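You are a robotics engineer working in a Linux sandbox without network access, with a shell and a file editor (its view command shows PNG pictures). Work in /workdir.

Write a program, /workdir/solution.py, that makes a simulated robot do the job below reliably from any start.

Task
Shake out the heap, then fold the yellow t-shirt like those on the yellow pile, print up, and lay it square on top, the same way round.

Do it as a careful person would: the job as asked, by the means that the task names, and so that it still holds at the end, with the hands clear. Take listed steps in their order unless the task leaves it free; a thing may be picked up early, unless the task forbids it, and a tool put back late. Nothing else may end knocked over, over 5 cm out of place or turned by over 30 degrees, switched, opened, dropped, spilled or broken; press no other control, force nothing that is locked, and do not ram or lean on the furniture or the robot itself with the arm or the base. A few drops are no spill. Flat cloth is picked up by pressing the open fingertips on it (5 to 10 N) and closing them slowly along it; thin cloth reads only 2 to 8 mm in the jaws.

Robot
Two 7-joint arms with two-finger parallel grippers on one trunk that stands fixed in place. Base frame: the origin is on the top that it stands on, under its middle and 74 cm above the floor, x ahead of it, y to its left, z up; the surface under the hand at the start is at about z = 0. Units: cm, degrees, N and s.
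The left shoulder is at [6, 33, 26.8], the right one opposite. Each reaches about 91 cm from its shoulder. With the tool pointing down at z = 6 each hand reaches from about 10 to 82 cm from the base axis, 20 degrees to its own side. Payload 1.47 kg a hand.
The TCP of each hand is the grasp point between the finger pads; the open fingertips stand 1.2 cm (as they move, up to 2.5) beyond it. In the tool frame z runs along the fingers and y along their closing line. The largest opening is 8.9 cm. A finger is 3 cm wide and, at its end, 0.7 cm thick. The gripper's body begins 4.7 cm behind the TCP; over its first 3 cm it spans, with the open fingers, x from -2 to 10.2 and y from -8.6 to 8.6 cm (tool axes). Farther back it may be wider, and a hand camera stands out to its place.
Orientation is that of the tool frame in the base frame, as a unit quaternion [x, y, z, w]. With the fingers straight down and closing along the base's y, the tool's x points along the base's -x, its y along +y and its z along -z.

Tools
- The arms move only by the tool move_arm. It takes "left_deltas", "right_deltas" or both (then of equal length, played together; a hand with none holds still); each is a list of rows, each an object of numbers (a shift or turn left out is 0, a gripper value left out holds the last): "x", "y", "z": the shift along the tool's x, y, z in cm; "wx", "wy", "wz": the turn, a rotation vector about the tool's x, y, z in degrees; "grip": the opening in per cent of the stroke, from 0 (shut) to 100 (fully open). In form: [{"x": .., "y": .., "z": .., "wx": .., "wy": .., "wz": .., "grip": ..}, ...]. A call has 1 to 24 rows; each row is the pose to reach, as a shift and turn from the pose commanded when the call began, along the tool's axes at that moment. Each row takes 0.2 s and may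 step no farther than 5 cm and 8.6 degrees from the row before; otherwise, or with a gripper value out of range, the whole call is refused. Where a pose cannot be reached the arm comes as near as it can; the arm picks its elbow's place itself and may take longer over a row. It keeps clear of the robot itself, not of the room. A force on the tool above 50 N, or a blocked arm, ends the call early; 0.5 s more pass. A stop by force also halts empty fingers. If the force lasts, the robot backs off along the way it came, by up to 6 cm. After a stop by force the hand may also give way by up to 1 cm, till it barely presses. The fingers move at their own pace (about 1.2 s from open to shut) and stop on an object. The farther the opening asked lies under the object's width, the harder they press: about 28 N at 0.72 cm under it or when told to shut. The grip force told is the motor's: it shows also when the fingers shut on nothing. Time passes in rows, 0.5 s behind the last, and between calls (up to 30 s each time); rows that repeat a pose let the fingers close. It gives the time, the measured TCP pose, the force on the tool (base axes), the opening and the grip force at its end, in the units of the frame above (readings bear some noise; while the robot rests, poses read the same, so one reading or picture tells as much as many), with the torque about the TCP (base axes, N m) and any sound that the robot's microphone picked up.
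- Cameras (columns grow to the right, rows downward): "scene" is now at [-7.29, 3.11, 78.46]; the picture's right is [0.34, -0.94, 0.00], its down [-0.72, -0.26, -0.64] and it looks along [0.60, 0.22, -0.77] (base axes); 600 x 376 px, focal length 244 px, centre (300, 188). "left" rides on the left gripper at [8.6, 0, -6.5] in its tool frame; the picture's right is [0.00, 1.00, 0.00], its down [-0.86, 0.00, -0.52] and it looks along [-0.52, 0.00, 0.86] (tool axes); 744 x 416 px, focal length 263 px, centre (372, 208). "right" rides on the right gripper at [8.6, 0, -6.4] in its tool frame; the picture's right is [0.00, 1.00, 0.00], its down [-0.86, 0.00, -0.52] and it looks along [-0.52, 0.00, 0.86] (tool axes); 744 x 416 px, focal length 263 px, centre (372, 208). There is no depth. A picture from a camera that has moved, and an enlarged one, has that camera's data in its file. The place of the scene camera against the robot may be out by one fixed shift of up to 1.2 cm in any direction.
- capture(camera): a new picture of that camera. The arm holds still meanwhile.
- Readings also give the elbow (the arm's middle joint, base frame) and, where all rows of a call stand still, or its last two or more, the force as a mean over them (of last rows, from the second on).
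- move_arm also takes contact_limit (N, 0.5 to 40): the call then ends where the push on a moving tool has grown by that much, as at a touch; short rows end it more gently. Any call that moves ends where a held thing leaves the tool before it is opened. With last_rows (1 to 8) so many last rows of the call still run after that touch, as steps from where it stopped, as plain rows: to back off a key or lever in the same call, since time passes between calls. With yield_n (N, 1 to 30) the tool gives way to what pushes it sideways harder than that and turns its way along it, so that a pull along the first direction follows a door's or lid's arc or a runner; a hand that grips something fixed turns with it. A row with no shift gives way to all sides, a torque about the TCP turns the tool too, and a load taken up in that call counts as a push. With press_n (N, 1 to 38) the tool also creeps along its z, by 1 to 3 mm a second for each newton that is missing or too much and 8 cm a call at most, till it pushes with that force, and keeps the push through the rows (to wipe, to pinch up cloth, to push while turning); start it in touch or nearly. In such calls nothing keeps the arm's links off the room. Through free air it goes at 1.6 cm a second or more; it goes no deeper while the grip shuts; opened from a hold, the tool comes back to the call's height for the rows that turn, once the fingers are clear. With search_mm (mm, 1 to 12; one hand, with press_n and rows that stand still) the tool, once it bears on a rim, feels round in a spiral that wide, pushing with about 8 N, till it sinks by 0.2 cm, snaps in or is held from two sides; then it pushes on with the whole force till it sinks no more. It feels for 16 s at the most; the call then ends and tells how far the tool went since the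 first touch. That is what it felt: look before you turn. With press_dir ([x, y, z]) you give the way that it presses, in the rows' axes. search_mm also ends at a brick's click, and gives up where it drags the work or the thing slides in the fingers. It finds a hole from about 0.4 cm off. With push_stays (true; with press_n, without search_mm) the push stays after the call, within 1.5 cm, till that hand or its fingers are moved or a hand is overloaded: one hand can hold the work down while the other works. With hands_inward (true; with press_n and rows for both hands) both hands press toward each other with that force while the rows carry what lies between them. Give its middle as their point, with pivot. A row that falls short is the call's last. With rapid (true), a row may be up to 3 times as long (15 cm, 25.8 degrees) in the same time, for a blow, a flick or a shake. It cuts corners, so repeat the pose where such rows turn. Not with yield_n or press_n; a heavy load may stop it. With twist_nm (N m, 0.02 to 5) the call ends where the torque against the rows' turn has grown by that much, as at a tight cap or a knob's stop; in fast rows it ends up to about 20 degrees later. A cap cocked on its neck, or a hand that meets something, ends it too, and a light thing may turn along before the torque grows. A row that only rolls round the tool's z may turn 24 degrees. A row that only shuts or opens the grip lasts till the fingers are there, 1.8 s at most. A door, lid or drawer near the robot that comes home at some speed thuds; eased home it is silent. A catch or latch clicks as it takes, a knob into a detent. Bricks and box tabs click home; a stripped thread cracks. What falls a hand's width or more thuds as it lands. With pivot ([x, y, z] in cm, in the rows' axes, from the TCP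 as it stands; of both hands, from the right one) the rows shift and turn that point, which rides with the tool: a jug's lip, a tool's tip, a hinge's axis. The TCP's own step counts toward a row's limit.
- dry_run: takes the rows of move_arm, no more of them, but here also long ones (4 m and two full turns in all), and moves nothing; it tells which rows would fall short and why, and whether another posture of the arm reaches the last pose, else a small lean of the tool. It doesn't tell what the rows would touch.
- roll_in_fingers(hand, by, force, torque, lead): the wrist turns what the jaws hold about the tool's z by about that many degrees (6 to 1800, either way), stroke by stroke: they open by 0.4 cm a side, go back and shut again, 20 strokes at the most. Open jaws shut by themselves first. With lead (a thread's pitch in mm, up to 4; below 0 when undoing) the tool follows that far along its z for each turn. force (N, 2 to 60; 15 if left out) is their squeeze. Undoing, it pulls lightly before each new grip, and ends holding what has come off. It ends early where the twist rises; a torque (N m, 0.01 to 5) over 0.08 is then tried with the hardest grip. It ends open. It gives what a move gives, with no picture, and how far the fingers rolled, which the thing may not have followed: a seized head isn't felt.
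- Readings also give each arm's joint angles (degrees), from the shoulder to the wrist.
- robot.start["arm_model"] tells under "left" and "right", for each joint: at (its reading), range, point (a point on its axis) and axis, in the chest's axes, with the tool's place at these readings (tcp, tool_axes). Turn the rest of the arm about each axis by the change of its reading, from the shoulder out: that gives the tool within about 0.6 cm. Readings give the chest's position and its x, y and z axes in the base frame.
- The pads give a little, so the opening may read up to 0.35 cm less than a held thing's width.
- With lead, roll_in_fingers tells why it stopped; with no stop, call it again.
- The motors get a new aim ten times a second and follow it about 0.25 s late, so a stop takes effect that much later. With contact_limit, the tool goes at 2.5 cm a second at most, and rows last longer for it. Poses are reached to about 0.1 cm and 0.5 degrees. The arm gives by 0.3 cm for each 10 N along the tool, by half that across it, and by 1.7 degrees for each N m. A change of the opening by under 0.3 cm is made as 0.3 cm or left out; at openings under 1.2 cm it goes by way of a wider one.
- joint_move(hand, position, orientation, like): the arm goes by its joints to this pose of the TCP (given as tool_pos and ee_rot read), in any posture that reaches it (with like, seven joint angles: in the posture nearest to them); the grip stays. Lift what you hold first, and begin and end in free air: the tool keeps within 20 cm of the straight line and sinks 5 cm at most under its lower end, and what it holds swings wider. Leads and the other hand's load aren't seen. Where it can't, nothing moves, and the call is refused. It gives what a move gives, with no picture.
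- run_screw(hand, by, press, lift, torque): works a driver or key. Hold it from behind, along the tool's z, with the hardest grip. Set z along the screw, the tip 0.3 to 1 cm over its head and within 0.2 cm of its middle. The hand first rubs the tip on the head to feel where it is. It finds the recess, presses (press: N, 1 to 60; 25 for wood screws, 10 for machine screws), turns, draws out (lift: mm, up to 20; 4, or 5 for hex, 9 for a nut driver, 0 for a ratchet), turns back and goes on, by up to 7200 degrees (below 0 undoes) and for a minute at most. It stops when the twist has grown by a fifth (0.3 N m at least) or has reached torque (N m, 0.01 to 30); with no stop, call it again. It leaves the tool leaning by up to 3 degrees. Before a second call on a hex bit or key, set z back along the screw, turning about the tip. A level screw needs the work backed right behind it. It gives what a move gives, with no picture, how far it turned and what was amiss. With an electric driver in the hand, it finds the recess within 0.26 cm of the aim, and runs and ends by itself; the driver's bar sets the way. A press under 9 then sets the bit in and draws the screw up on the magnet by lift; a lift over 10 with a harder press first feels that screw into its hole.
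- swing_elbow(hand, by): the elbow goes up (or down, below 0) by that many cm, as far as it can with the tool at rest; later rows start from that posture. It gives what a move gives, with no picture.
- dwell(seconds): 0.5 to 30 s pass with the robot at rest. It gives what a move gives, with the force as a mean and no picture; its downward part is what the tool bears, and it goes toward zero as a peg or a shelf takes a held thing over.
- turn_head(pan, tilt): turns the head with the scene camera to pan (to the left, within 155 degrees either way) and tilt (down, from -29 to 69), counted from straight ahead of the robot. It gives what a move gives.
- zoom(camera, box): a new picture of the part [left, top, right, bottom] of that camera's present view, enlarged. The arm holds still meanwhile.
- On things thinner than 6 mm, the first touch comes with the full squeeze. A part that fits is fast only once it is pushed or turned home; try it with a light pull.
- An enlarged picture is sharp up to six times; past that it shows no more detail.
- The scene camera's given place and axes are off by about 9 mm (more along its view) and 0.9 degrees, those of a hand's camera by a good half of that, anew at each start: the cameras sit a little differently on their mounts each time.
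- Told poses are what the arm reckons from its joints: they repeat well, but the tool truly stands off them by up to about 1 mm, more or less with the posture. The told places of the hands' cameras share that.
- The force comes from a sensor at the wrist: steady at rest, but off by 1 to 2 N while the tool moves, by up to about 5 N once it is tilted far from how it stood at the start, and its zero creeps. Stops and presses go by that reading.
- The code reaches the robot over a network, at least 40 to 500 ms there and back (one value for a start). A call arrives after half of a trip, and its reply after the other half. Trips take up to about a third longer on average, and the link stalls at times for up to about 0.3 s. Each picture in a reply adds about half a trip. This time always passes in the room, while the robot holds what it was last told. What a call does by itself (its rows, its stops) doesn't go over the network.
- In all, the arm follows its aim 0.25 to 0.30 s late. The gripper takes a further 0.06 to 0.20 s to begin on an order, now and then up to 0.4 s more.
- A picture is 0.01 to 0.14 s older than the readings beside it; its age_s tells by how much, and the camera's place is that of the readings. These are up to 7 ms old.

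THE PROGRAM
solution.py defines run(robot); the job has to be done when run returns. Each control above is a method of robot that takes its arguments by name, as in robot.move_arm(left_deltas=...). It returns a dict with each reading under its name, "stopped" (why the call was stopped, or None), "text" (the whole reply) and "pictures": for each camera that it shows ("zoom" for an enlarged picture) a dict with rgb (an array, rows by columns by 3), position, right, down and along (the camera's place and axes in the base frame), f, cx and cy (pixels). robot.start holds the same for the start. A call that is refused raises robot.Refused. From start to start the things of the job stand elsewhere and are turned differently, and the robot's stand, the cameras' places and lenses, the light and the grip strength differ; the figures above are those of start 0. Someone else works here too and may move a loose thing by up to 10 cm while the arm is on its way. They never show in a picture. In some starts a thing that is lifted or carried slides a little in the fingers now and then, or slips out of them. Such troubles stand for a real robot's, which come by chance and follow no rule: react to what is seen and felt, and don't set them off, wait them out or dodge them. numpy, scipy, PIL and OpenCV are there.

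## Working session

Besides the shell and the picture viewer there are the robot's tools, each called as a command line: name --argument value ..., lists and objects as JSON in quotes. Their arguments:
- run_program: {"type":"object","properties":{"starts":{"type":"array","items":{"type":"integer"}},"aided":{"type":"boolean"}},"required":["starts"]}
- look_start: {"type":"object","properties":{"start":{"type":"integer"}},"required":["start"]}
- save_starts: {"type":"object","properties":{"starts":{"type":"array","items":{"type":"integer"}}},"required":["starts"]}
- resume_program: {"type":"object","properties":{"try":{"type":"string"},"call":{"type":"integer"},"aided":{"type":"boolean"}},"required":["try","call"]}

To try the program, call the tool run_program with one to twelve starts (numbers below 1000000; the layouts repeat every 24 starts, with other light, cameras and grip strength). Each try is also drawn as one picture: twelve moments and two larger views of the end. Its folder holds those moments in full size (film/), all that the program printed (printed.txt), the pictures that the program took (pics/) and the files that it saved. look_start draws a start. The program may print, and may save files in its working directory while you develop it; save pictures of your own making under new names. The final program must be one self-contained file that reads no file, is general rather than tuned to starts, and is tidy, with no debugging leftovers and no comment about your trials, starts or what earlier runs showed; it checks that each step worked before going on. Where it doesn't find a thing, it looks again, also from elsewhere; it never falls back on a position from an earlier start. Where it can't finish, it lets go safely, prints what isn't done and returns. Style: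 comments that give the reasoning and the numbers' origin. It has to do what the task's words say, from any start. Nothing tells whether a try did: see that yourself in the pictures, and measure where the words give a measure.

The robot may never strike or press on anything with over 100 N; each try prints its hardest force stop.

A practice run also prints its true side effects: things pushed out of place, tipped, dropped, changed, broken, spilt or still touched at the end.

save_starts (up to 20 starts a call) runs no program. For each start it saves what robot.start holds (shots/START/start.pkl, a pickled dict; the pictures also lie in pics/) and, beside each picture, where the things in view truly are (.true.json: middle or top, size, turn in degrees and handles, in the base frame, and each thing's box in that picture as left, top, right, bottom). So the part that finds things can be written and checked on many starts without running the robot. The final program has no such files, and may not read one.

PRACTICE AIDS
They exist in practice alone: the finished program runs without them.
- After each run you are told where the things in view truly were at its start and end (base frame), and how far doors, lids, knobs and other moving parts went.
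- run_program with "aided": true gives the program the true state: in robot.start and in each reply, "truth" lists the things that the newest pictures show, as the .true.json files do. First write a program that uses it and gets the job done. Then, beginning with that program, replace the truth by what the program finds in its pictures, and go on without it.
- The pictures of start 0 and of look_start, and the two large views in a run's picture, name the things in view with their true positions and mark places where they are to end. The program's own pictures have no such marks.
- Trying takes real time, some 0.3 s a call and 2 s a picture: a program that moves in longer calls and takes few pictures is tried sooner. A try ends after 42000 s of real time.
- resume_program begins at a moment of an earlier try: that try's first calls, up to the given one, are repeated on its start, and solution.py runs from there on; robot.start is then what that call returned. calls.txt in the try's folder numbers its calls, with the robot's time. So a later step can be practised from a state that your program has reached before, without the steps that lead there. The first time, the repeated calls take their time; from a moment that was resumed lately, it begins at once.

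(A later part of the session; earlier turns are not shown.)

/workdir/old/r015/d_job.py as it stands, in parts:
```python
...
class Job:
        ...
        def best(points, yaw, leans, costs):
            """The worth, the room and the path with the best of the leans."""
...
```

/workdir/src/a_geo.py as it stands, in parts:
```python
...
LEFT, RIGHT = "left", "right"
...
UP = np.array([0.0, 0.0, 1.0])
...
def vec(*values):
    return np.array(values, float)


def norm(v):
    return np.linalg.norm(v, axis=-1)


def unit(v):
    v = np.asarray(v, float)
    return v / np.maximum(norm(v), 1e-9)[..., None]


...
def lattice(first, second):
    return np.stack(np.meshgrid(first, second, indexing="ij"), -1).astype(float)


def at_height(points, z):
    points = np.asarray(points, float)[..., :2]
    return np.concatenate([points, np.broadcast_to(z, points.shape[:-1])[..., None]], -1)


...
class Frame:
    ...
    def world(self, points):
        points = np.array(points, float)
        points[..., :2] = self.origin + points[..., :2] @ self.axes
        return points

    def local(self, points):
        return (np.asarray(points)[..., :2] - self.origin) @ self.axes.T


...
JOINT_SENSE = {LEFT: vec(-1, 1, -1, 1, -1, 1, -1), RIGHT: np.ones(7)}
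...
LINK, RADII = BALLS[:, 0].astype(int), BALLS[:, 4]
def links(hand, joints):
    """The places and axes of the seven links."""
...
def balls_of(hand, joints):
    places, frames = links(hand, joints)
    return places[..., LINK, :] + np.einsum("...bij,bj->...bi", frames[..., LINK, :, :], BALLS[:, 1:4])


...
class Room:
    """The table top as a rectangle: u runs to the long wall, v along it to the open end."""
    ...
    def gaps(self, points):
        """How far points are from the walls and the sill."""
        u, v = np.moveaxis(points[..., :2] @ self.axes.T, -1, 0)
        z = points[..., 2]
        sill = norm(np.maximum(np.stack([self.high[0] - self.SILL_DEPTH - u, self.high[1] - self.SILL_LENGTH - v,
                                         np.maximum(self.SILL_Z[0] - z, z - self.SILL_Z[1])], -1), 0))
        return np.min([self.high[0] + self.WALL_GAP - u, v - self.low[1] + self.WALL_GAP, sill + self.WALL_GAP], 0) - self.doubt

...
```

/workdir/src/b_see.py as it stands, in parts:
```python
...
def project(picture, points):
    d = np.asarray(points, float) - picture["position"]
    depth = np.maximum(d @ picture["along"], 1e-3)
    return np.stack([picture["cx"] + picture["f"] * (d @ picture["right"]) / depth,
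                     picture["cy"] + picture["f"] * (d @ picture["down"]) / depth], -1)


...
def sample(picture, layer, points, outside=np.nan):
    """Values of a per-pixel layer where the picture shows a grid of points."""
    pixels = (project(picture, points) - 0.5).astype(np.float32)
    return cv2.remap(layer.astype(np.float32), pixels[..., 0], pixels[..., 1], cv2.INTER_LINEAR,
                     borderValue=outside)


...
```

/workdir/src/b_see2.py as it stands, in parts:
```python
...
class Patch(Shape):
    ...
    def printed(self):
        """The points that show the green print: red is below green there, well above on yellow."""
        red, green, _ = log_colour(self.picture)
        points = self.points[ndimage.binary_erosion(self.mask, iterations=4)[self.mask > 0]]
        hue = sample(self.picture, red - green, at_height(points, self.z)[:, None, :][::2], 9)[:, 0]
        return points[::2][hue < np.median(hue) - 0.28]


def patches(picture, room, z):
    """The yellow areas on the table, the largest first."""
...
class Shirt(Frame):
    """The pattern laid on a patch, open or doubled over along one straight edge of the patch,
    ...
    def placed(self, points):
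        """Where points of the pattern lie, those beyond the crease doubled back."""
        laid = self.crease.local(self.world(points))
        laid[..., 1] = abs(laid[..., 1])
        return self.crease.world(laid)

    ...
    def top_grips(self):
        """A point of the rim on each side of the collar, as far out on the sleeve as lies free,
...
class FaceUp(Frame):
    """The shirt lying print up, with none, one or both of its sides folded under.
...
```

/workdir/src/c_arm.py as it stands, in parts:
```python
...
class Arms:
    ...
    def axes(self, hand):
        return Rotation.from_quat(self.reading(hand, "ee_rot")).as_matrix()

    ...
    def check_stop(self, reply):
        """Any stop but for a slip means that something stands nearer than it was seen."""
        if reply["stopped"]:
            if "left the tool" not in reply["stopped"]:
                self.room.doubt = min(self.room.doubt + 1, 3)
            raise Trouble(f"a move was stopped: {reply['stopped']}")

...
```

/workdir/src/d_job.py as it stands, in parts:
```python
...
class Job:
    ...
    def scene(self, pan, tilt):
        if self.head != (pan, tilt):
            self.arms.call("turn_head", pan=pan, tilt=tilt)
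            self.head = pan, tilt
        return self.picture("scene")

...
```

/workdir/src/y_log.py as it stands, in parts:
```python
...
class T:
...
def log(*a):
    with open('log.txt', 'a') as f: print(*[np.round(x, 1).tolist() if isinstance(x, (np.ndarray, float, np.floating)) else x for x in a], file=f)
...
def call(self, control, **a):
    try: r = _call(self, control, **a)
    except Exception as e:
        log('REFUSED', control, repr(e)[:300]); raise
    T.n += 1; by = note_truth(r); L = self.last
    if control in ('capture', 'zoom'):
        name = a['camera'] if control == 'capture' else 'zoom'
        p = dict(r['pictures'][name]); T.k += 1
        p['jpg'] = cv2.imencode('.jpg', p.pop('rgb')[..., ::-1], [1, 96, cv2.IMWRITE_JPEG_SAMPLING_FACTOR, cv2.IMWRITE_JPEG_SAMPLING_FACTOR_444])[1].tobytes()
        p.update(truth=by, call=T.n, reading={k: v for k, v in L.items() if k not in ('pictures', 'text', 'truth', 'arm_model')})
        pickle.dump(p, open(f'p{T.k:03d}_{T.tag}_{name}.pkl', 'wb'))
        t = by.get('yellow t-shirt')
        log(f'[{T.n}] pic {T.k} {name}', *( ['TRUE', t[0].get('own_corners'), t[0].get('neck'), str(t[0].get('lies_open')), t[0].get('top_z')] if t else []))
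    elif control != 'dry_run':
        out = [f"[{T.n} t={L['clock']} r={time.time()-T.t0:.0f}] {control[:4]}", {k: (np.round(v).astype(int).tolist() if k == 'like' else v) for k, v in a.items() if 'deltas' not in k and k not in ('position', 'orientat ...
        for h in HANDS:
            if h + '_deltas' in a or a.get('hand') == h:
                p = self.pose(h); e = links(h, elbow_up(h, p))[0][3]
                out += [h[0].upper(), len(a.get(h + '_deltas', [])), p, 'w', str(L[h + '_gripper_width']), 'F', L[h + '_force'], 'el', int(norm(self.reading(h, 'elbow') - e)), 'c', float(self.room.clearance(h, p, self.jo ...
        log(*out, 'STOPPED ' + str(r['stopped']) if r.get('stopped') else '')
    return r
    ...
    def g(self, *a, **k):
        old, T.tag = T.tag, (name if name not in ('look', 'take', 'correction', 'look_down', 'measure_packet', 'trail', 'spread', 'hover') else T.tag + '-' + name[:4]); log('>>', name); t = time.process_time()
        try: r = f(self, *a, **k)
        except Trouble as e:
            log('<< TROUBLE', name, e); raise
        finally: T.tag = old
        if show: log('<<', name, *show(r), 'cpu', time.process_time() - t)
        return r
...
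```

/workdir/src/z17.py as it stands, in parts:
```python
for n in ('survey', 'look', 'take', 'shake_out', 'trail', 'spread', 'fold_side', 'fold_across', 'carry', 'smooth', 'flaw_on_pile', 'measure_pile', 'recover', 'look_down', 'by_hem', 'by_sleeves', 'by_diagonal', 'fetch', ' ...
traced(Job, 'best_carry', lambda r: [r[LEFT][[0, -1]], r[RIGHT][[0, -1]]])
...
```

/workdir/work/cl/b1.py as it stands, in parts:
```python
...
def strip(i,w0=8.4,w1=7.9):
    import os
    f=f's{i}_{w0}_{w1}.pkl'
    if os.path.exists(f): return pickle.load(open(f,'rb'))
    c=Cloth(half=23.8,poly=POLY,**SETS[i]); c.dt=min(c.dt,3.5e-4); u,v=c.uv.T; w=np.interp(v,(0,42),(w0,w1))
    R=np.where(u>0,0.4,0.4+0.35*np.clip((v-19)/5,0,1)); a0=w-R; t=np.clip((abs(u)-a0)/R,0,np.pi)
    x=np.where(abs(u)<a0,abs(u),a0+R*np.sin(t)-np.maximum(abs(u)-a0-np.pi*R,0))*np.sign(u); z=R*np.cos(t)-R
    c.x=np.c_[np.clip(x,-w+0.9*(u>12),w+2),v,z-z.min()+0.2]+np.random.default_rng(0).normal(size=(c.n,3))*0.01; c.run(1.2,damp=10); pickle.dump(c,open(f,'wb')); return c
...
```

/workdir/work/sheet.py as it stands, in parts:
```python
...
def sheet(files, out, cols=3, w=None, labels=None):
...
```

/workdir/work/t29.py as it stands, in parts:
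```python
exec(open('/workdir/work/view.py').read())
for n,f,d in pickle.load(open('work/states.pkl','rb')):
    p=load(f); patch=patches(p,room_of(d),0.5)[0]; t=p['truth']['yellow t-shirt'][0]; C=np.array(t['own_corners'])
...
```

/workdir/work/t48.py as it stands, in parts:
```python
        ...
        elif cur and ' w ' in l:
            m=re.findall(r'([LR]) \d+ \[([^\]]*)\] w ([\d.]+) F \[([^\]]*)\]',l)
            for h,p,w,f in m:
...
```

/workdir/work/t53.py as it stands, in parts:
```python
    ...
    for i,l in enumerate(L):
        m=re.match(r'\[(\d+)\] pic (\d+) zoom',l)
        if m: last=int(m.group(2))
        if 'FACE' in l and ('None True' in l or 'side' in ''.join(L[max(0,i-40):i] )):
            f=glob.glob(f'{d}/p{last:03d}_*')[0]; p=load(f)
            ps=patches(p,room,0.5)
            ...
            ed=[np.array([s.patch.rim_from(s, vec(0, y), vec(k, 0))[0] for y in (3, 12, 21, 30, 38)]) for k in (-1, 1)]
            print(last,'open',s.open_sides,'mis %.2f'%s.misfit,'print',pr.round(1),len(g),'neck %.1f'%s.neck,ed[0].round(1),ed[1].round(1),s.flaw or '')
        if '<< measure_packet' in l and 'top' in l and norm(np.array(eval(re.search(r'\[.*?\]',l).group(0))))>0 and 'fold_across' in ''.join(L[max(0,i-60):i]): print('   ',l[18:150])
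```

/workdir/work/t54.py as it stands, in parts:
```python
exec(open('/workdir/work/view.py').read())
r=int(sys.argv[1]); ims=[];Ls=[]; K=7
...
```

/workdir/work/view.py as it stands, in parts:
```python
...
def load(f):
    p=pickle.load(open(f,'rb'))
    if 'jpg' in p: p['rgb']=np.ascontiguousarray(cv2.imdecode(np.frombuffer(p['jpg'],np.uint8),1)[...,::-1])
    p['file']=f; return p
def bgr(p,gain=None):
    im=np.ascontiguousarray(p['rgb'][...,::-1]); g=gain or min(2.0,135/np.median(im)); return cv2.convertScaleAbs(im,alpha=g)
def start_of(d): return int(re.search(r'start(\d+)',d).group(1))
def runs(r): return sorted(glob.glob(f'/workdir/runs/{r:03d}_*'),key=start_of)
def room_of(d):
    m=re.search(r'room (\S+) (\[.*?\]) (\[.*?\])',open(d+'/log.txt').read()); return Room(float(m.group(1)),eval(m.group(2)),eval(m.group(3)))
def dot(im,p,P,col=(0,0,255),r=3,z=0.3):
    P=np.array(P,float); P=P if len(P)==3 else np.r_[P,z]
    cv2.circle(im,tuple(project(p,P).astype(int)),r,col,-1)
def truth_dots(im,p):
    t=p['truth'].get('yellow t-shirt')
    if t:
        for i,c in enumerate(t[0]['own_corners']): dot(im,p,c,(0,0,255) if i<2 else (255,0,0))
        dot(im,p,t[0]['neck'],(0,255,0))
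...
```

View /workdir/work/a.png

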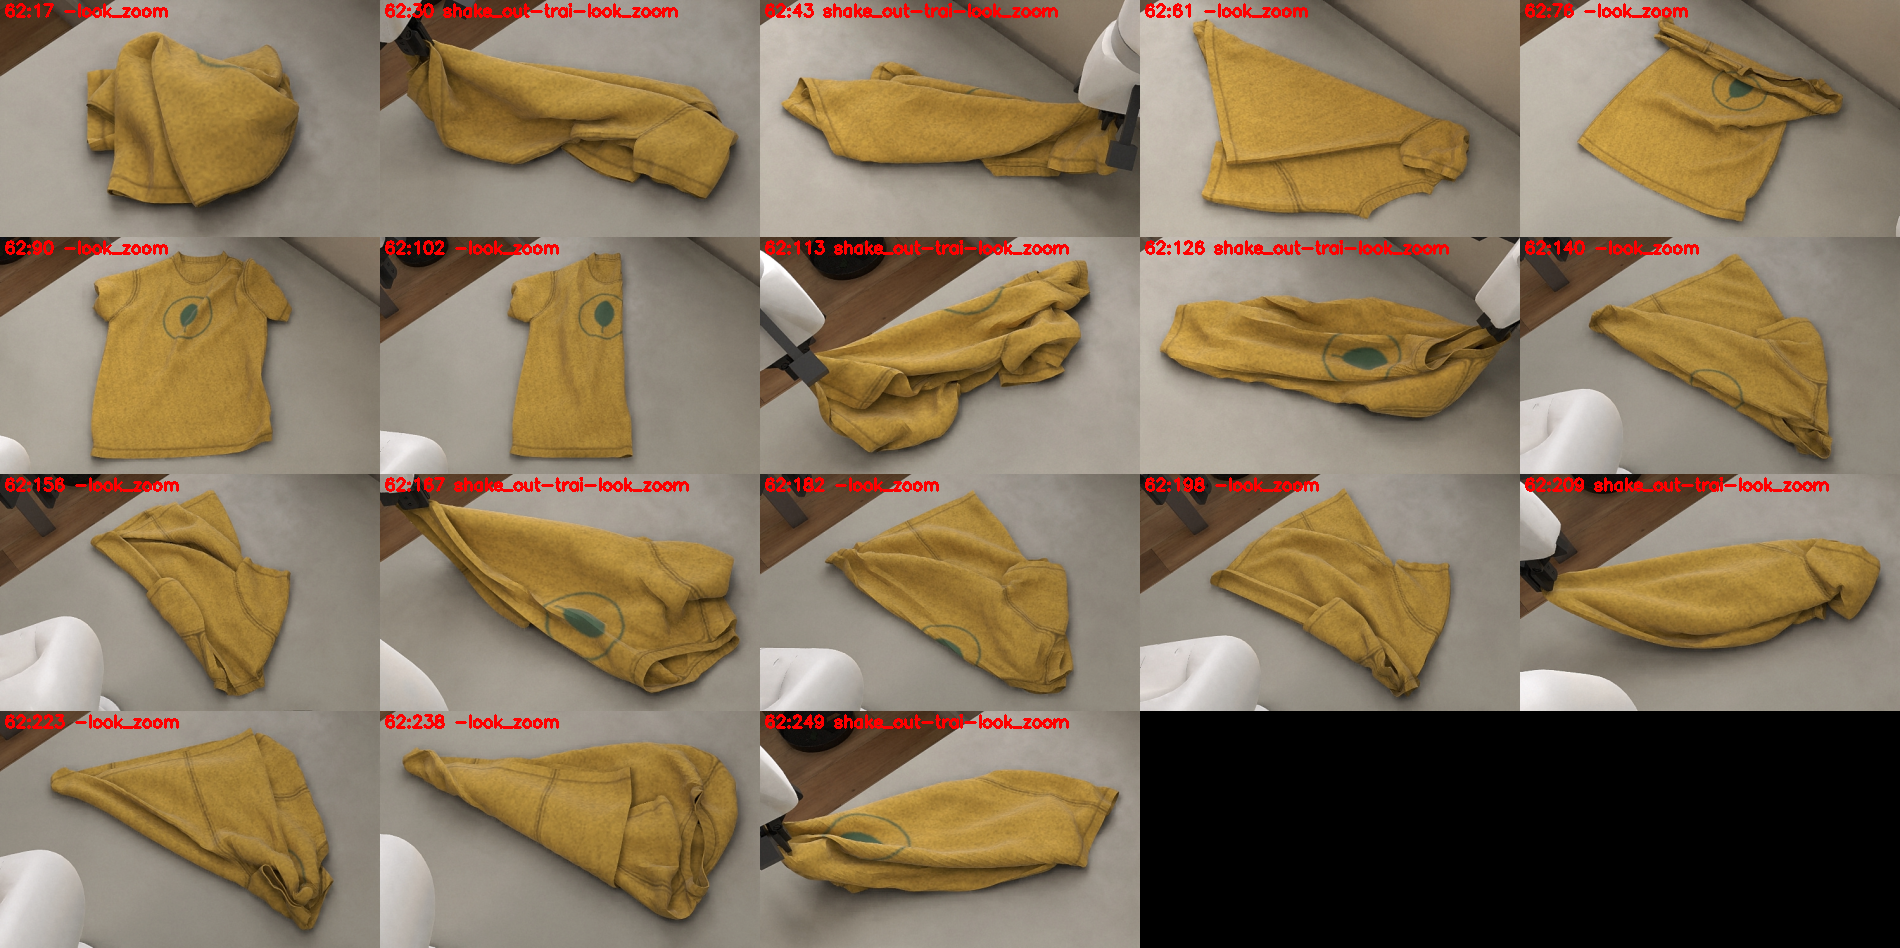

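```bash
cd /workdir; cat > work/t55.py <<'E'
exec(open('/workdir/work/view.py').read())
out=[]
for r in map(int,sys.argv[1:]):
  for d in runs(r):
    try: room=room_of(d)
    except Exception: continue
    L=open(d+'/log.txt').read().split('\n'); prev='start'; last=None; span=0
    for i,l in enumerate(L):
        m=re.match(r'\[(\d+)\] pic (\d+) zoom',l)
        if m: last=int(m.group(2))
        m=re.findall(r'([LR]) \d+ \[([^\]]*)\] w ([\d.]+)',l)
        if len(m)==2:
            a,b=(np.array(eval(x[1])) for x in m)
            if a[2]>35 and 0.1<float(m[0][2])<2 and 0.1<float(m[1][2])<2: span=norm(a[:2]-b[:2])
        m=re.match(r'>> (shake_out|by_hem|by_sleeves|by_diagonal|fold_side)',l)
        if m and last:
            act=m.group(1)
            if prev in('shake_out','by_hem','by_sleeves','by_diagonal'):
                f=glob.glob(f'{d}/p{last:03d}_*')[0]; p=load(f); ps=[q for q in patches(p,room,0.5) if not q.cut]
                t=p['truth'].get('yellow t-shirt')
                if ps and t:
                    t=t[0]; s=Shirt(ps[0]); tg=s.top_grips(); oc=np.array(t['own_corners'])[:,:2]
                    e=[round(float(norm(oc[2:]-g).min())) for g in tg[0]] if tg else None
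                    ne=round(float(norm(s.placed(vec(0,42))-np.array(t['neck'][:2]))))
                    print(r,start_of(d),last,prev,'span %.0f'%span,'->',act,'area %.0f mis %.2f'%(ps[0].area,s.misfit),'neck err',ne,'grip err',e,'open',t['lies_open'],flush=True)
                    out.append((f,room,prev,act,span))
            prev=act
pickle.dump([(f,(r.angle,r.low,r.high),a,b,s) for f,r,a,b,s in out],open('work/states.pkl','wb'))
E
time python3 work/t55.py 15 16 17 > work/t55.txt; grep -c . work/t55.txt; grep 'shake_out span' work/t55.txt
```

```text
143
15 0 18 shake_out span 46 -> by_sleeves area 864 mis 1.28 neck err 4 grip err [3, 4] open 0.59
15 2 18 shake_out span 43 -> by_sleeves area 880 mis 0.52 neck err 2 grip err [2, 2] open 0.54
15 2 28 shake_out span 49 -> shake_out area 1043 mis 2.04 neck err 1 grip err [1, 4] open 0.66
15 2 34 shake_out span 47 -> by_sleeves area 1068 mis 0.58 neck err 2 grip err [2, 2] open 0.68
15 6 18 shake_out span 44 -> shake_out area 788 mis 1.03 neck err 7 grip err [6, 1] open 0.53
15 6 27 shake_out span 47 -> shake_out area 559 mis 3.11 neck err 5 grip err [8, 2] open 0.38
15 7 18 shake_out span 50 -> by_sleeves area 926 mis 0.93 neck err 2 grip err [3, 5] open 0.61
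15 9 18 shake_out span 49 -> by_sleeves area 1053 mis 1.12 neck err 1 grip err [0, 1] open 0.7
15 10 18 shake_out span 43 -> shake_out area 727 mis 1.84 neck err 1 grip err [1, 1] open 0.49
15 10 27 shake_out span 43 -> shake_out area 697 mis 1.76 neck err 1 grip err [3, 1] open 0.47
15 11 18 shake_out span 48 -> by_sleeves area 1007 mis 1.66 neck err 0 grip err [0, 0] open 0.69
15 14 18 shake_out span 49 -> by_sleeves area 1047 mis 1.54 neck err 1 grip err [1, 1] open 0.69
15 16 18 shake_out span 44 -> shake_out area 916 mis 1.01 neck err 2 grip err [2, 2] open 0.59
15 16 24 shake_out span 51 -> by_sleeves area 1046 mis 0.91 neck err 0 grip err [1, 2] open 0.69
15 19 18 shake_out span 48 -> by_sleeves area 863 mis 1.15 neck err 2 grip err [1, 2] open 0.57
15 21 18 shake_out span 48 -> by_sleeves area 1024 mis 1.27 neck err 1 grip err [1, 1] open 0.69
15 23 18 shake_out span 44 -> by_diagonal area 933 mis 0.77 neck err 1 grip err None open 0.61
16 0 18 shake_out span 45 -> by_sleeves area 841 mis 1.33 neck err 4 grip err [3, 1] open 0.56
16 1 18 shake_out span 46 -> by_hem area 1054 mis 0.77 neck err 3 grip err [2, 1] open 0.72
16 3 18 shake_out span 47 -> by_sleeves area 894 mis 0.58 neck err 1 grip err [1, 1] open 0.61
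16 4 18 shake_out span 50 -> by_sleeves area 1012 mis 1.71 neck err 3 grip err [2, 3] open 0.65
16 5 18 shake_out span 45 -> by_sleeves area 819 mis 1.05 neck err 1 grip err [7, 8] open 0.5
16 5 28 shake_out span 48 -> by_diagonal area 775 mis 1.44 neck err 3 grip err None open 0.5
16 8 18 shake_out span 39 -> by_sleeves area 669 mis 1.82 neck err 6 grip err [2, 4] open 0.44
16 8 43 shake_out span 50 -> by_sleeves area 839 mis 0.83 neck err 4 grip err [6, 3] open 0.54
16 12 18 shake_out span 45 -> by_sleeves area 882 mis 0.54 neck err 1 grip err [2, 1] open 0.57
16 13 18 shake_out span 45 -> by_sleeves area 718 mis 2.22 neck err 2 grip err [1, 2] open 0.5
16 15 18 shake_out span 43 -> shake_out area 601 mis 2.80 neck err 7 grip err None open 0.41
16 15 24 shake_out span 49 -> by_sleeves area 1035 mis 0.78 neck err 0 grip err [2, 0] open 0.67
16 17 18 shake_out span 45 -> by_sleeves area 936 mis 1.88 neck err 2 grip err [5, 2] open 0.61
16 20 18 shake_out span 49 -> shake_out area 715 mis 2.45 neck err 37 grip err [9, 13] open 0.46
16 20 24 shake_out span 49 -> shake_out area 344 mis 5.29 neck err 7 grip err None open 0.23
16 20 34 shake_out span 49 -> by_sleeves area 1080 mis 0.52 neck err 2 grip err [2, 4] open 0.69
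16 22 19 shake_out span 44 -> by_diagonal area 977 mis 0.55 neck err 5 grip err None open 0.66
17 50 18 shake_out span 50 -> by_sleeves area 854 mis 0.85 neck err 2 grip err [2, 1] open 0.58
17 54 18 shake_out span 46 -> by_sleeves area 840 mis 0.59 neck err 2 grip err [5, 2] open 0.55
17 54 60 shake_out span 50 -> by_sleeves area 803 mis 1.53 neck err 1 grip err [0, 1] open 0.53
17 55 18 shake_out span 48 -> by_sleeves area 1068 mis 0.90 neck err 2 grip err [2, 1] open 0.69
17 55 74 shake_out span 51 -> by_sleeves area 1081 mis 1.19 neck err 2 grip err [2, 0] open 0.69
17 57 18 shake_out span 51 -> by_sleeves area 1133 mis 0.83 neck err 1 grip err [2, 1] open 0.74
17 57 74 shake_out span 52 -> by_sleeves area 838 mis 0.61 neck err 1 grip err [11, 6] open 0.55
17 58 18 shake_out span 47 -> by_diagonal area 931 mis 0.74 neck err 1 grip err None open 0.63
17 59 18 shake_out span 49 -> by_sleeves area 942 mis 0.62 neck err 3 grip err [2, 2] open 0.62
17 61 18 shake_out span 48 -> by_sleeves area 947 mis 0.82 neck err 3 grip err [2, 1] open 0.64
17 61 80 shake_out span 44 -> by_sleeves area 825 mis 1.07 neck err 2 grip err [2, 2] open 0.55
17 62 18 shake_out span 46 -> by_sleeves area 929 mis 0.63 neck err 3 grip err [3, 4] open 0.58
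17 62 39 shake_out span 44 -> by_sleeves area 819 mis 1.55 neck err 20 grip err [17, 24] open 0.51
17 62 49 shake_out span 41 -> by_sleeves area 858 mis 1.86 neck err 36 grip err [2, 39] open 0.55
17 62 59 shake_out span 41 -> by_sleeves area 702 mis 1.45 neck err 29 grip err [10, 33] open 0.45
17 64 18 shake_out span 47 -> by_sleeves area 927 mis 0.78 neck err 4 grip err [2, 3] open 0.6
17 64 31 shake_out span 45 -> shake_out area 820 mis 1.09 neck err 10 grip err None open 0.53
17 64 37 shake_out span 48 -> by_sleeves area 926 mis 1.89 neck err 4 grip err [4, 5] open 0.6
17 66 18 shake_out span 45 -> by_diagonal area 935 mis 0.43 neck err 3 grip err None open 0.6
17 66 78 shake_out span 45 -> by_sleeves area 811 mis 1.30 neck err 1 grip err [2, 2] open 0.53
17 69 19 shake_out span 47 -> by_sleeves area 922 mis 1.74 neck err 1 grip err [2, 1] open 0.62
17 71 18 shake_out span 46 -> by_sleeves area 842 mis 0.94 neck err 1 grip err [9, 5] open 0.56
17 71 28 shake_out span 50 -> by_sleeves area 817 mis 2.06 neck err 2 grip err [1, 1] open 0.53
real	0m43.152s
user	0m42.373s
sys	0m0.846s
```

```bash
cd /workdir; cat > work/t56.py <<'E'
exec(open('/workdir/work/view.py').read())
rows=[]
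for r in (14,15,16,17):
  for d in runs(r):
    try: room=room_of(d)
    except Exception: continue
    room.doubt=0; best={}
    for l in open(d+'/log.txt'):
        for h,j in re.findall(r'([LR]) \d+ \[[^\]]*\] w \S+ F \[[^\]]*\] el \d+ c \S+ j (\[[^\]]*\])',l):
            h=LEFT if h=='L' else RIGHT; j=np.array(eval(j))*JOINT_SENSE[h]
            b=balls_of(h,j); g=room.gaps(b)-RADII; k=g.argmin()
            u,v=b[k,:2]@room.axes.T
            wall='long' if abs(room.high[0]+1-u-RADII[k]-g[k])<0.01 else 'short' if abs(v-room.low[1]+1-RADII[k]-g[k])<0.01 else 'sill'
            row=(round(float(g[k]),1),r,start_of(d),h[0],int(k),wall,b[k].round().tolist(),j.astype(int).tolist(),l[:8],l[l.find('STOPPED'):][:140].strip() if 'STOPPED' in l else '')
            if 'STOPPED' in l and 'left the tool' not in l: print('STOP',row)
            key=(h,wall,k<10)
            if key not in best or row[0]<best[key][0]: best[key]=row
    rows+=best.values()
    if start_of(d)%24 in (6,8): print(r,start_of(d),room.angle,room.low,room.high)
for row in sorted(rows)[:32]: print(row[:9],'STOP' if row[9] else '')
E
python3 work/t56.py
```

```text
STOP (1.3, 14, 8, 'r', 4, 'long', [17.0, -53.0, 47.0], [102, -58, 2, 154, -2, 96, 8], '[192 t=3', 'STOPPED stopped (right hand): the arm was blocked; the commanded pose is now the measured one')
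14 8 -44.5 [-25. -57.] [55. 63.]
15 6 -46.0 [-26. -68.] [54. 52.]
16 8 -45.5 [-26. -58.] [54. 62.]
STOP (-1.5, 16, 13, 'r', 19, 'long', [58.0, -11.0, 62.0], [18, -10, 2, 96, 58, 56, 28], '[221 t=4', 'STOPPED stopped (right hand): the force on the tool passed its limit at 264 N (the readings are from after the stop); the commanded pose is')
STOP (2.8, 17, 54, 'r', 3, 'long', [20.0, -45.0, 50.0], [151, -44, 49, 130, 32, 84, 152], '[171 t=3', 'STOPPED stopped in row 5 (right hand): the arm was blocked (upper arm on something outside); the commanded pose is now the measured one')
17 54 -44.5 [-27. -68.] [53. 52.]
(-1.5, 16, 13, 'r', 19, 'long', [58.0, -11.0, 62.0], [18, -10, 2, 96, 58, 56, 28], '[221 t=4') STOP
(0.2, 16, 4, 'r', 21, 'sill', [50.0, -17.0, 17.0], [28, 21, -1, 127, -32, 39, -58], '[103 t=2') 
(0.3, 14, 15, 'r', 9, 'long', [55.0, -15.0, 60.0], [13, 26, 23, 64, -16, 78, -15], '[52 t=99') 
(0.3, 14, 17, 'r', 17, 'long', [63.0, 4.0, 45.0], [34, 20, 0, 66, 2, 60, -147], '[152 t=2') 
(0.3, 16, 4, 'l', 15, 'long', [49.0, -25.0, 31.0], [-43, 36, -14, 69, 10, 61, 112], '[231 t=4') 
(0.5, 16, 1, 'r', 15, 'sill', [56.0, -8.0, 18.0], [32, 22, -1, 109, -7, 40, -145], '[220 t=4') 
(0.6, 14, 3, 'r', 21, 'long', [64.0, -9.0, 53.0], [52, 24, -31, 70, -6, 70, -113], '[70 t=15') 
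(0.6, 14, 8, 'r', 8, 'long', [41.0, -32.0, 33.0], [-22, 16, 39, 140, -21, 29, 166], '[62 t=11') 
(0.6, 14, 8, 'r', 21, 'long', [67.0, -7.0, 51.0], [47, 27, -29, 68, 8, 65, -142], '[85 t=14') 
(0.7, 17, 57, 'r', 21, 'long', [57.0, -16.0, 62.0], [30, 12, -7, 63, 3, 90, -100], '[76 t=13') 
(0.7, 17, 71, 'r', 16, 'sill', [55.0, -9.0, 18.0], [55, 30, -30, 97, 15, 68, -11], '[126 t=2') 
(0.8, 14, 0, 'l', 15, 'long', [72.0, 2.0, 30.0], [-16, 36, -10, 71, -5, 59, 98], '[161 t=2') 
(0.9, 15, 9, 'l', 21, 'sill', [60.0, -5.0, 17.0], [-38, 42, 8, 93, -20, 40, -116], '[23 t=48') 
(0.9, 15, 16, 'l', 13, 'sill', [53.0, 11.0, 13.0], [-20, 28, -10, 113, 26, 54, 36], '[69 t=16') 
(0.9, 15, 21, 'r', 16, 'sill', [55.0, -9.0, 17.0], [62, 28, -33, 103, -1, 67, -51], '[75 t=17') 
(1.0, 14, 12, 'r', 19, 'long', [59.0, -13.0, 46.0], [4, 4, 22, 86, -2, 90, 32], '[52 t=89') 
(1.1, 14, 12, 'l', 18, 'long', [61.0, -12.0, 38.0], [-9, 35, -54, 66, 42, 69, -136], '[68 t=11') 
(1.2, 17, 54, 'r', 21, 'long', [44.0, -27.0, 60.0], [22, -16, -1, 95, -10, 99, -101], '[93 t=18') 
(1.3, 14, 1, 'r', 21, 'long', [51.0, -19.0, 60.0], [20, -8, 3, 89, -6, 92, -142], '[94 t=17') 
(1.3, 14, 8, 'l', 16, 'sill', [65.0, -2.0, 17.0], [-23, 45, -6, 70, -4, 71, -57], '[141 t=2') 
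(1.4, 14, 15, 'r', 19, 'long', [55.0, -16.0, 58.0], [23, 8, 14, 71, -24, 90, 99], '[90 t=17') 
(1.4, 17, 71, 'r', 9, 'long', [57.0, -11.0, 45.0], [32, 33, -3, 73, 17, 71, 99], '[189 t=3') 
(1.5, 16, 0, 'r', 11, 'long', [69.0, -3.0, 50.0], [22, 63, 26, 23, 17, 96, 92], '[216 t=3') 
(1.5, 16, 3, 'r', 21, 'long', [55.0, -16.0, 62.0], [35, 11, -9, 64, -8, 95, -93], '[69 t=16') 
(1.5, 16, 15, 'r', 21, 'long', [51.0, -21.0, 60.0], [6, -11, 12, 92, -3, 91, -146], '[113 t=2') 
(1.5, 17, 54, 'r', 8, 'long', [34.0, -35.0, 48.0], [73, -29, -45, 136, -9, 76, 53], '[144 t=2') 
(1.5, 17, 57, 'r', 16, 'sill', [55.0, -9.0, 18.0], [32, 17, -2, 113, -10, 55, -55], '[254 t=4') 
(1.5, 17, 58, 'r', 21, 'long', [41.0, -31.0, 16.0], [7, -8, -3, 165, 0, 23, -170], '[67 t=12') 
(1.5, 17, 69, 'r', 9, 'long', [37.0, -30.0, 46.0], [65, -27, -40, 137, -6, 75, 52], '[142 t=2') 
(1.6, 16, 4, 'r', 16, 'long', [67.0, -5.0, 45.0], [37, 21, -12, 72, -6, 66, -66], '[72 t=14') 
(1.7, 16, 1, 'l', 15, 'sill', [64.0, -2.0, 22.0], [-51, 41, 33, 75, -22, 71, 135], '[98 t=19') 
(1.7, 17, 61, 'r', 16, 'long', [55.0, -10.0, 9.0], [-9, 32, 41, 118, -56, 51, -53], '[65 t=11') 
```

```bash
cd /workdir; cat > work/t57.py <<'E'
exec(open('/workdir/work/view.py').read())
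for d,j in (('017_start54',[151,-44,49,130,32,84,152]),('014_start8',[102,-58,2,154,-2,96,8])):
    room=room_of('runs/'+d); room.doubt=0; j=np.array(j,float); P,F=links(RIGHT,j); n=np.r_[room.axes[0],0]
    print(d,'normal in link2',(n@F[2]).round(2),'link3',(n@F[3]).round(2),'elbow',P[3].round(1),'gap of axis point',room.gaps(P[3]).round(1),(room.gaps(balls_of(RIGHT,j))-RADII).round(1)[:10])
E
python3 work/t57.py; ls runs/017_start54/film runs/017_start54/*.pkl | head -40; python3 - <<'E'
import cv2,glob,numpy as np
exec(open('/workdir/work/view.py').read())
fs=sorted(glob.glob('/workdir/runs/017_start54/p*scene.pkl'))[:3]
ims=[]
for f in fs:
    p=load(f); im=bgr(p); dot(im,p,(25,-50,50)); ims.append(im)
ims.append(cv2.resize(cv2.imread(sorted(glob.glob('/workdir/runs/017_start54/film/*'))[7]),(600,376)))
sheet(ims,'/workdir/work/a.png',2,None,['']*4)
E
```

```text
017_start54 normal in link2 [-0.25  0.7   0.67] link3 [-0.35  0.7  -0.62] elbow [ 19.7 -45.1  50.3] gap of axis point 8.3 [18.7 12.5  3.4  2.8  7.3 10.9  5.3 11.6 25.2 20.4]
014_start8 normal in link2 [-0.46 -0.54  0.71] link3 [ 0.1  -0.54 -0.84] elbow [ 10.4 -54.6  46.8] gap of axis point 10.3 [26.5 18.9 12.6  4.8  1.3  7.4 12.5 21.  26.1 31.8]
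runs/017_start54/p001_survey_left.pkl
runs/017_start54/p002_survey_right.pkl
runs/017_start54/p003_survey_scene.pkl
runs/017_start54/p004_survey_scene.pkl
runs/017_start54/p005_survey_scene.pkl
runs/017_start54/p006_survey-meas-look_right.pkl
runs/017_start54/p007_-look_scene.pkl
runs/017_start54/p008_-look_zoom.pkl
runs/017_start54/p009_shake_out-look_left.pkl
runs/017_start54/p010_shake_out-trai-take_left.pkl
runs/017_start54/p011_shake_out-trai-look_scene.pkl
runs/017_start54/p012_shake_out-trai-look_zoom.pkl
runs/017_start54/p013_shake_out-trai-take_right.pkl
runs/017_start54/p014_shake_out-trai-look_scene.pkl
runs/017_start54/p015_shake_out-trai-look_zoom.pkl
runs/017_start54/p016_shake_out-take_left.pkl
runs/017_start54/p017_-look_scene.pkl
runs/017_start54/p018_-look_zoom.pkl
runs/017_start54/p019_by_sleeves-take_left.pkl
runs/017_start54/p020_by_sleeves-take_right.pkl
runs/017_start54/p021_-look_scene.pkl
runs/017_start54/p022_-look_zoom.pkl
runs/017_start54/p023_by_hem-take_left.pkl
runs/017_start54/p024_by_hem-take_right.pkl
runs/017_start54/p025_-look_scene.pkl
runs/017_start54/p026_-look_zoom.pkl
runs/017_start54/p027_fold_side-take_left.pkl
runs/017_start54/p028_fold_side-take_right.pkl
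runs/017_start54/p029_-look_scene.pkl
runs/017_start54/p030_-look_zoom.pkl
runs/017_start54/p031_fold_side-take_left.pkl
runs/017_start54/p032_fold_side-take_right.pkl
runs/017_start54/p033_-look_scene.pkl
runs/017_start54/p034_-look_zoom.pkl
runs/017_start54/p035_measure_pile-meas-look_right.pkl
runs/017_start54/p036_measure_pile-meas-look_right.pkl
runs/017_start54/p037_fold_across_left.pkl
runs/017_start54/p038_fold_across_right.pkl
runs/017_start54/p039_hang_right.pkl
runs/017_start54/p040_hang_left.pkl
```

View /workdir/work/a.png

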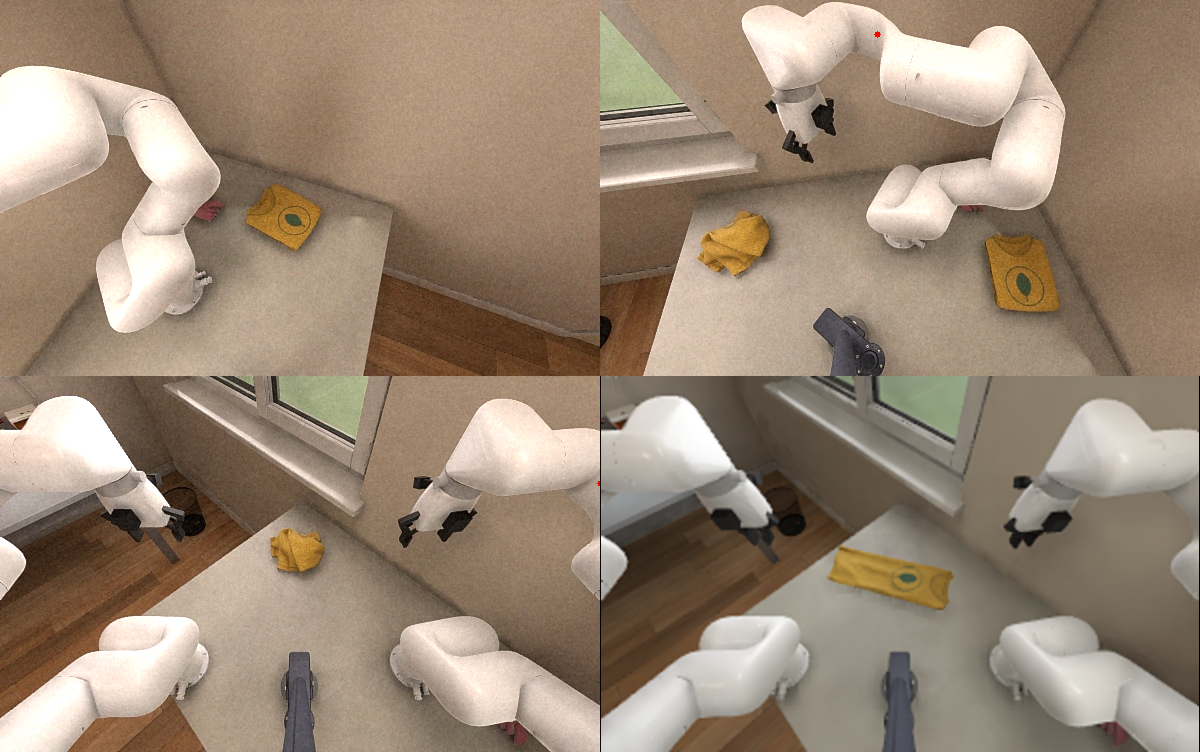

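```bash
cd /workdir; cat > work/t58.py <<'E'
exec(open('/workdir/work/view.py').read())
ims=[]
fs=sorted(glob.glob('/workdir/runs/017_start54/p*scene.pkl'))[:2]+sorted(glob.glob('/workdir/runs/017_start5[57]/p*over_scene.pkl'))+sorted(glob.glob('/workdir/runs/017_start6[19]/p*over_scene.pkl'))
for f in fs:
    p=load(f); im=bgr(p,0.9); j=np.array(p['reading']['right_joint angles']); P,F=links(RIGHT,j)
    bs=list(zip(balls_of(RIGHT,j),RADII,[(255,0,0)]*len(RADII)))[:11]+[(P[3]+F[3]@vec(0,5.5,0),5.0,(0,0,255))]
    for b,r,c in bs:
        d=unit(b-p['position']); a=unit(np.cross(d,UP)); e=np.cross(d,a); t=np.linspace(0,6.3,40)[:,None]
        cv2.polylines(im,[project(p,b+r*(a*np.cos(t)+e*np.sin(t))).astype(np.int32)],True,c,1)
    ims.append(im)
sheet(ims,'/workdir/work/a.png',3,None,['']*len(ims))
E
python3 work/t58.py
```

```text
(no output)
```

View /workdir/work/a.png

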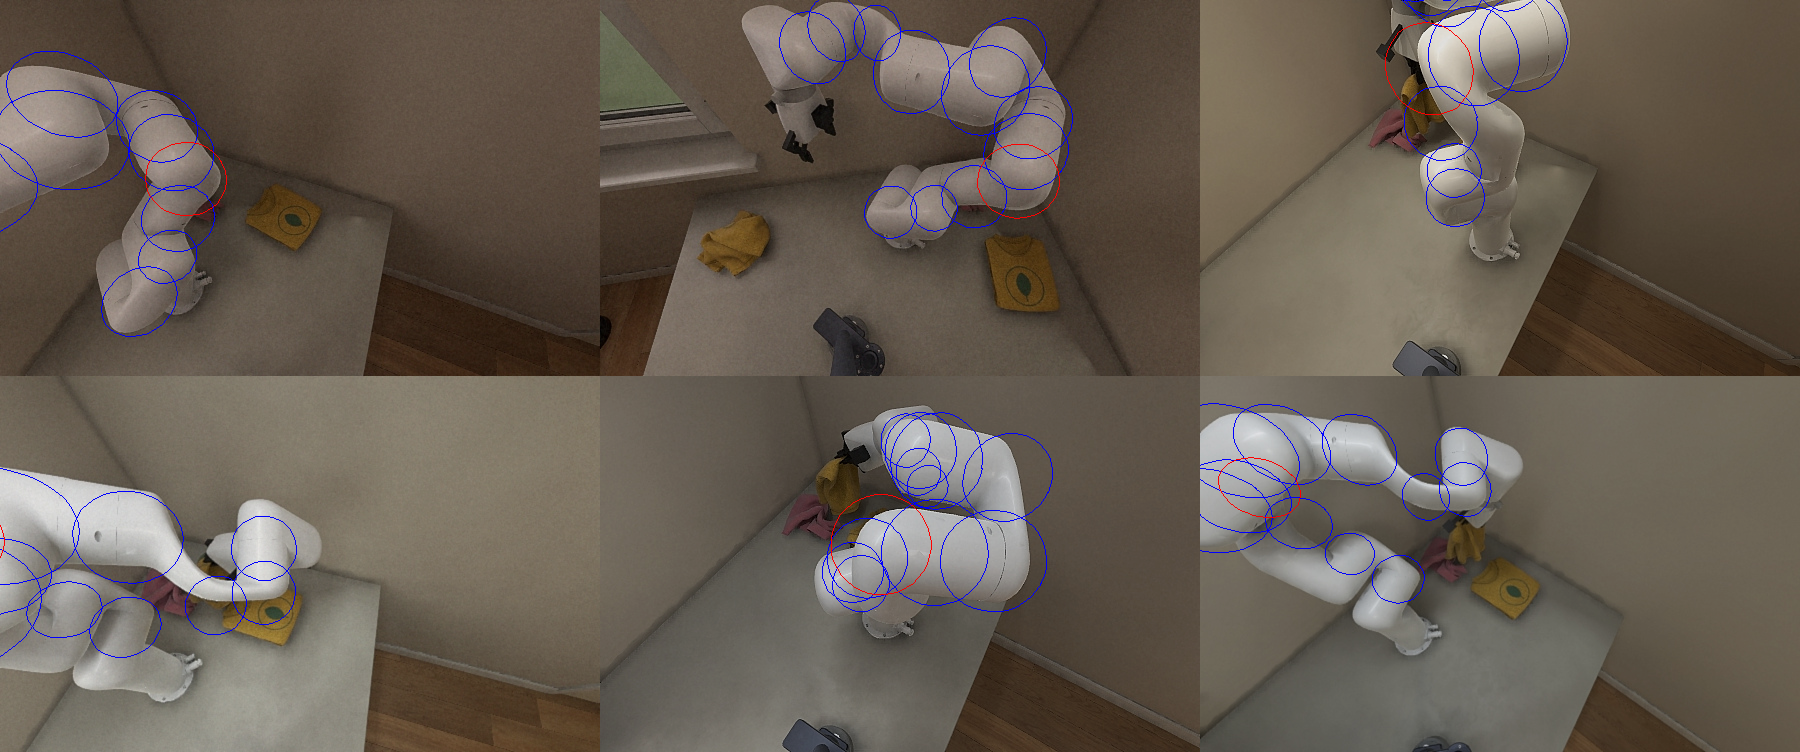

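```bash
cd /workdir; cat > work/t59.py <<'E'
exec(open('/workdir/work/view.py').read())
ims=[];Ls=[];K=5
for f,r,prev,act,span in pickle.load(open('work/states.pkl','rb')):
    if prev!='by_hem': continue
    p=load(f); q=[q for q in patches(p,Room(*r),0.5) if not q.cut][0]; s=FaceUp(q); g=q.printed()
    pr=s.local(np.median(g,0)) if len(g) else vec(9,9)
    name=re.search(r'0(\d\d)_start(\d+)/p0?(\d+)',f).groups(); name='%s:%s:%s'%name
    print(name,act,'mis %.2f'%s.misfit,'print',pr.round(1),len(g),'neck %.1f'%s.neck,'area %.0f'%q.area,'open',p['truth']['yellow t-shirt'][0]['lies_open'],'top',p['truth']['yellow t-shirt'][0]['top_z'],s.flaw or '')
    g=at_height(s.world(lattice(np.arange(48,-4,-1/K),np.arange(-27,27,1/K))[...,::-1]),0.5)
    im=np.dstack([sample(p,bgr(p)[...,c],g,0) for c in range(3)]); im=np.clip(im*215/max(np.percentile(im[...,2],97),1),0,255).astype(np.uint8)
    ims.append(im); Ls.append(name+' '+act[:8])
sheet(ims,'work/a.png',7,None,Ls)
E
python3 work/t59.py
```

```text
15:2:42 fold_side mis 0.73 print [-1.5 28.7] 137 neck 44.6 area 1476 open 0.92 top 3.5 
15:7:26 fold_side mis 0.56 print [-0.4 27.5] 127 neck 44.0 area 1377 open 0.9 top 3.1 
15:9:26 fold_side mis 0.49 print [-0.6 28.5] 133 neck 44.4 area 1451 open 0.95 top 2.9 
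15:11:26 fold_side mis 0.39 print [-0.3 27.9] 127 neck 43.3 area 1393 open 0.92 top 3.2 
15:14:26 fold_side mis 0.45 print [ 0.3 28.3] 136 neck 43.7 area 1424 open 0.92 top 3.2 
15:19:26 by_hem mis 0.72 print [9. 9.] 0 neck 44.3 area 1444 open 0.94 top 2.2 its print does not show in its place
15:19:30 by_hem mis 0.67 print [ 0.1 25.3] 131 neck 39.9 area 1256 open 0.83 top 3.0 its print does not show in its place
15:19:34 by_sleeves mis 0.64 print [-0.2 25.4] 128 neck 40.6 area 1280 open 0.85 top 3.1 its print does not show in its place
15:21:26 fold_side mis 0.63 print [-2.6 28.3] 127 neck 42.6 area 1307 open 0.86 top 3.7 
15:23:30 fold_side mis 0.41 print [-0.5 27.7] 129 neck 43.8 area 1390 open 0.93 top 3.8 
16:1:22 fold_side mis 0.34 print [ 0.1 27.8] 125 neck 43.9 area 1374 open 0.92 top 3.2 
16:3:26 fold_side mis 0.56 print [-0.4 28. ] 127 neck 43.6 area 1325 open 0.92 top 3.1 
16:4:26 by_sleeves mis 0.78 print [-1.1 28.1] 133 neck 40.8 area 1286 open 0.83 top 3.9 it does not lie straight
16:4:34 fold_side mis 0.75 print [-0.3 28.4] 138 neck 44.2 area 1418 open 0.92 top 2.5 
16:5:40 fold_side mis 0.58 print [-0.1 28.5] 124 neck 44.4 area 1425 open 0.91 top 2.3 
16:8:26 by_hem mis 0.63 print [9. 9.] 0 neck 43.7 area 1443 open 0.9 top 2.7 its print does not show in its place
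16:8:30 fold_side mis 0.70 print [ 0.8 26.6] 140 neck 41.5 area 1340 open 0.84 top 2.6 
16:8:51 fold_side mis 0.48 print [-0.6 27.9] 125 neck 44.5 area 1357 open 0.83 top 3.8 
16:12:26 fold_side mis 0.68 print [ 0.8 28.6] 134 neck 44.3 area 1437 open 0.92 top 2.8 
16:13:26 fold_side mis 0.44 print [ 0.2 27.8] 125 neck 43.1 area 1365 open 0.92 top 3.9 
16:15:32 fold_side mis 0.65 print [ 0.8 28.5] 136 neck 44.0 area 1441 open 0.92 top 3.4 
16:17:26 fold_side mis 0.46 print [ 0.6 27.6] 126 neck 43.6 area 1388 open 0.9 top 2.3 
16:20:42 fold_side mis 0.66 print [-0.8 28.2] 137 neck 44.5 area 1464 open 0.93 top 3.5 
16:22:31 fold_side mis 0.38 print [-0.5 27.8] 121 neck 42.9 area 1341 open 0.92 top 3.5 
17:50:26 by_hem mis 1.15 print [9. 9.] 0 neck 44.2 area 1338 open 0.88 top 3.8 its print does not show in its place
17:50:30 fold_side mis 0.64 print [ 0.9 27.4] 128 neck 41.9 area 1328 open 0.88 top 2.7 
17:54:26 fold_side mis 0.50 print [-0.5 28.1] 122 neck 43.8 area 1431 open 0.95 top 2.3 
17:55:26 fold_side mis 0.47 print [ 0.3 28.2] 137 neck 43.6 area 1421 open 0.9 top 3.5 
17:57:26 fold_side mis 0.58 print [ 0.2 28.3] 132 neck 43.8 area 1465 open 0.94 top 2.3 
17:58:30 by_hem mis 0.74 print [9. 9.] 0 neck 44.1 area 1427 open 0.94 top 3.3 its print does not show in its place
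17:58:34 fold_side mis 0.61 print [ 0.9 27.8] 135 neck 42.2 area 1310 open 0.87 top 2.9 
17:59:26 fold_side mis 0.40 print [-0.2 28. ] 124 neck 43.2 area 1378 open 0.93 top 3.6 
17:61:26 fold_side mis 0.51 print [-0.5 28.2] 132 neck 44.3 area 1414 open 0.91 top 3.3 
17:62:26 fold_side mis 0.64 print [ 1.5 28.9] 85 neck 45.5 area 1399 open 0.85 top 4.4 
17:64:45 fold_side mis 0.46 print [ 0.5 27.6] 136 neck 43.4 area 1342 open 0.85 top 2.6 
17:66:30 fold_side mis 0.41 print [ 0.1 27.7] 126 neck 43.7 area 1396 open 0.9 top 2.7 
17:69:27 fold_side mis 0.44 print [ 0.4 28.2] 133 neck 43.8 area 1421 open 0.94 top 2.7 
17:71:36 fold_side mis 0.43 print [-0.3 28. ] 127 neck 43.8 area 1395 open 0.91 top 3.7 
```

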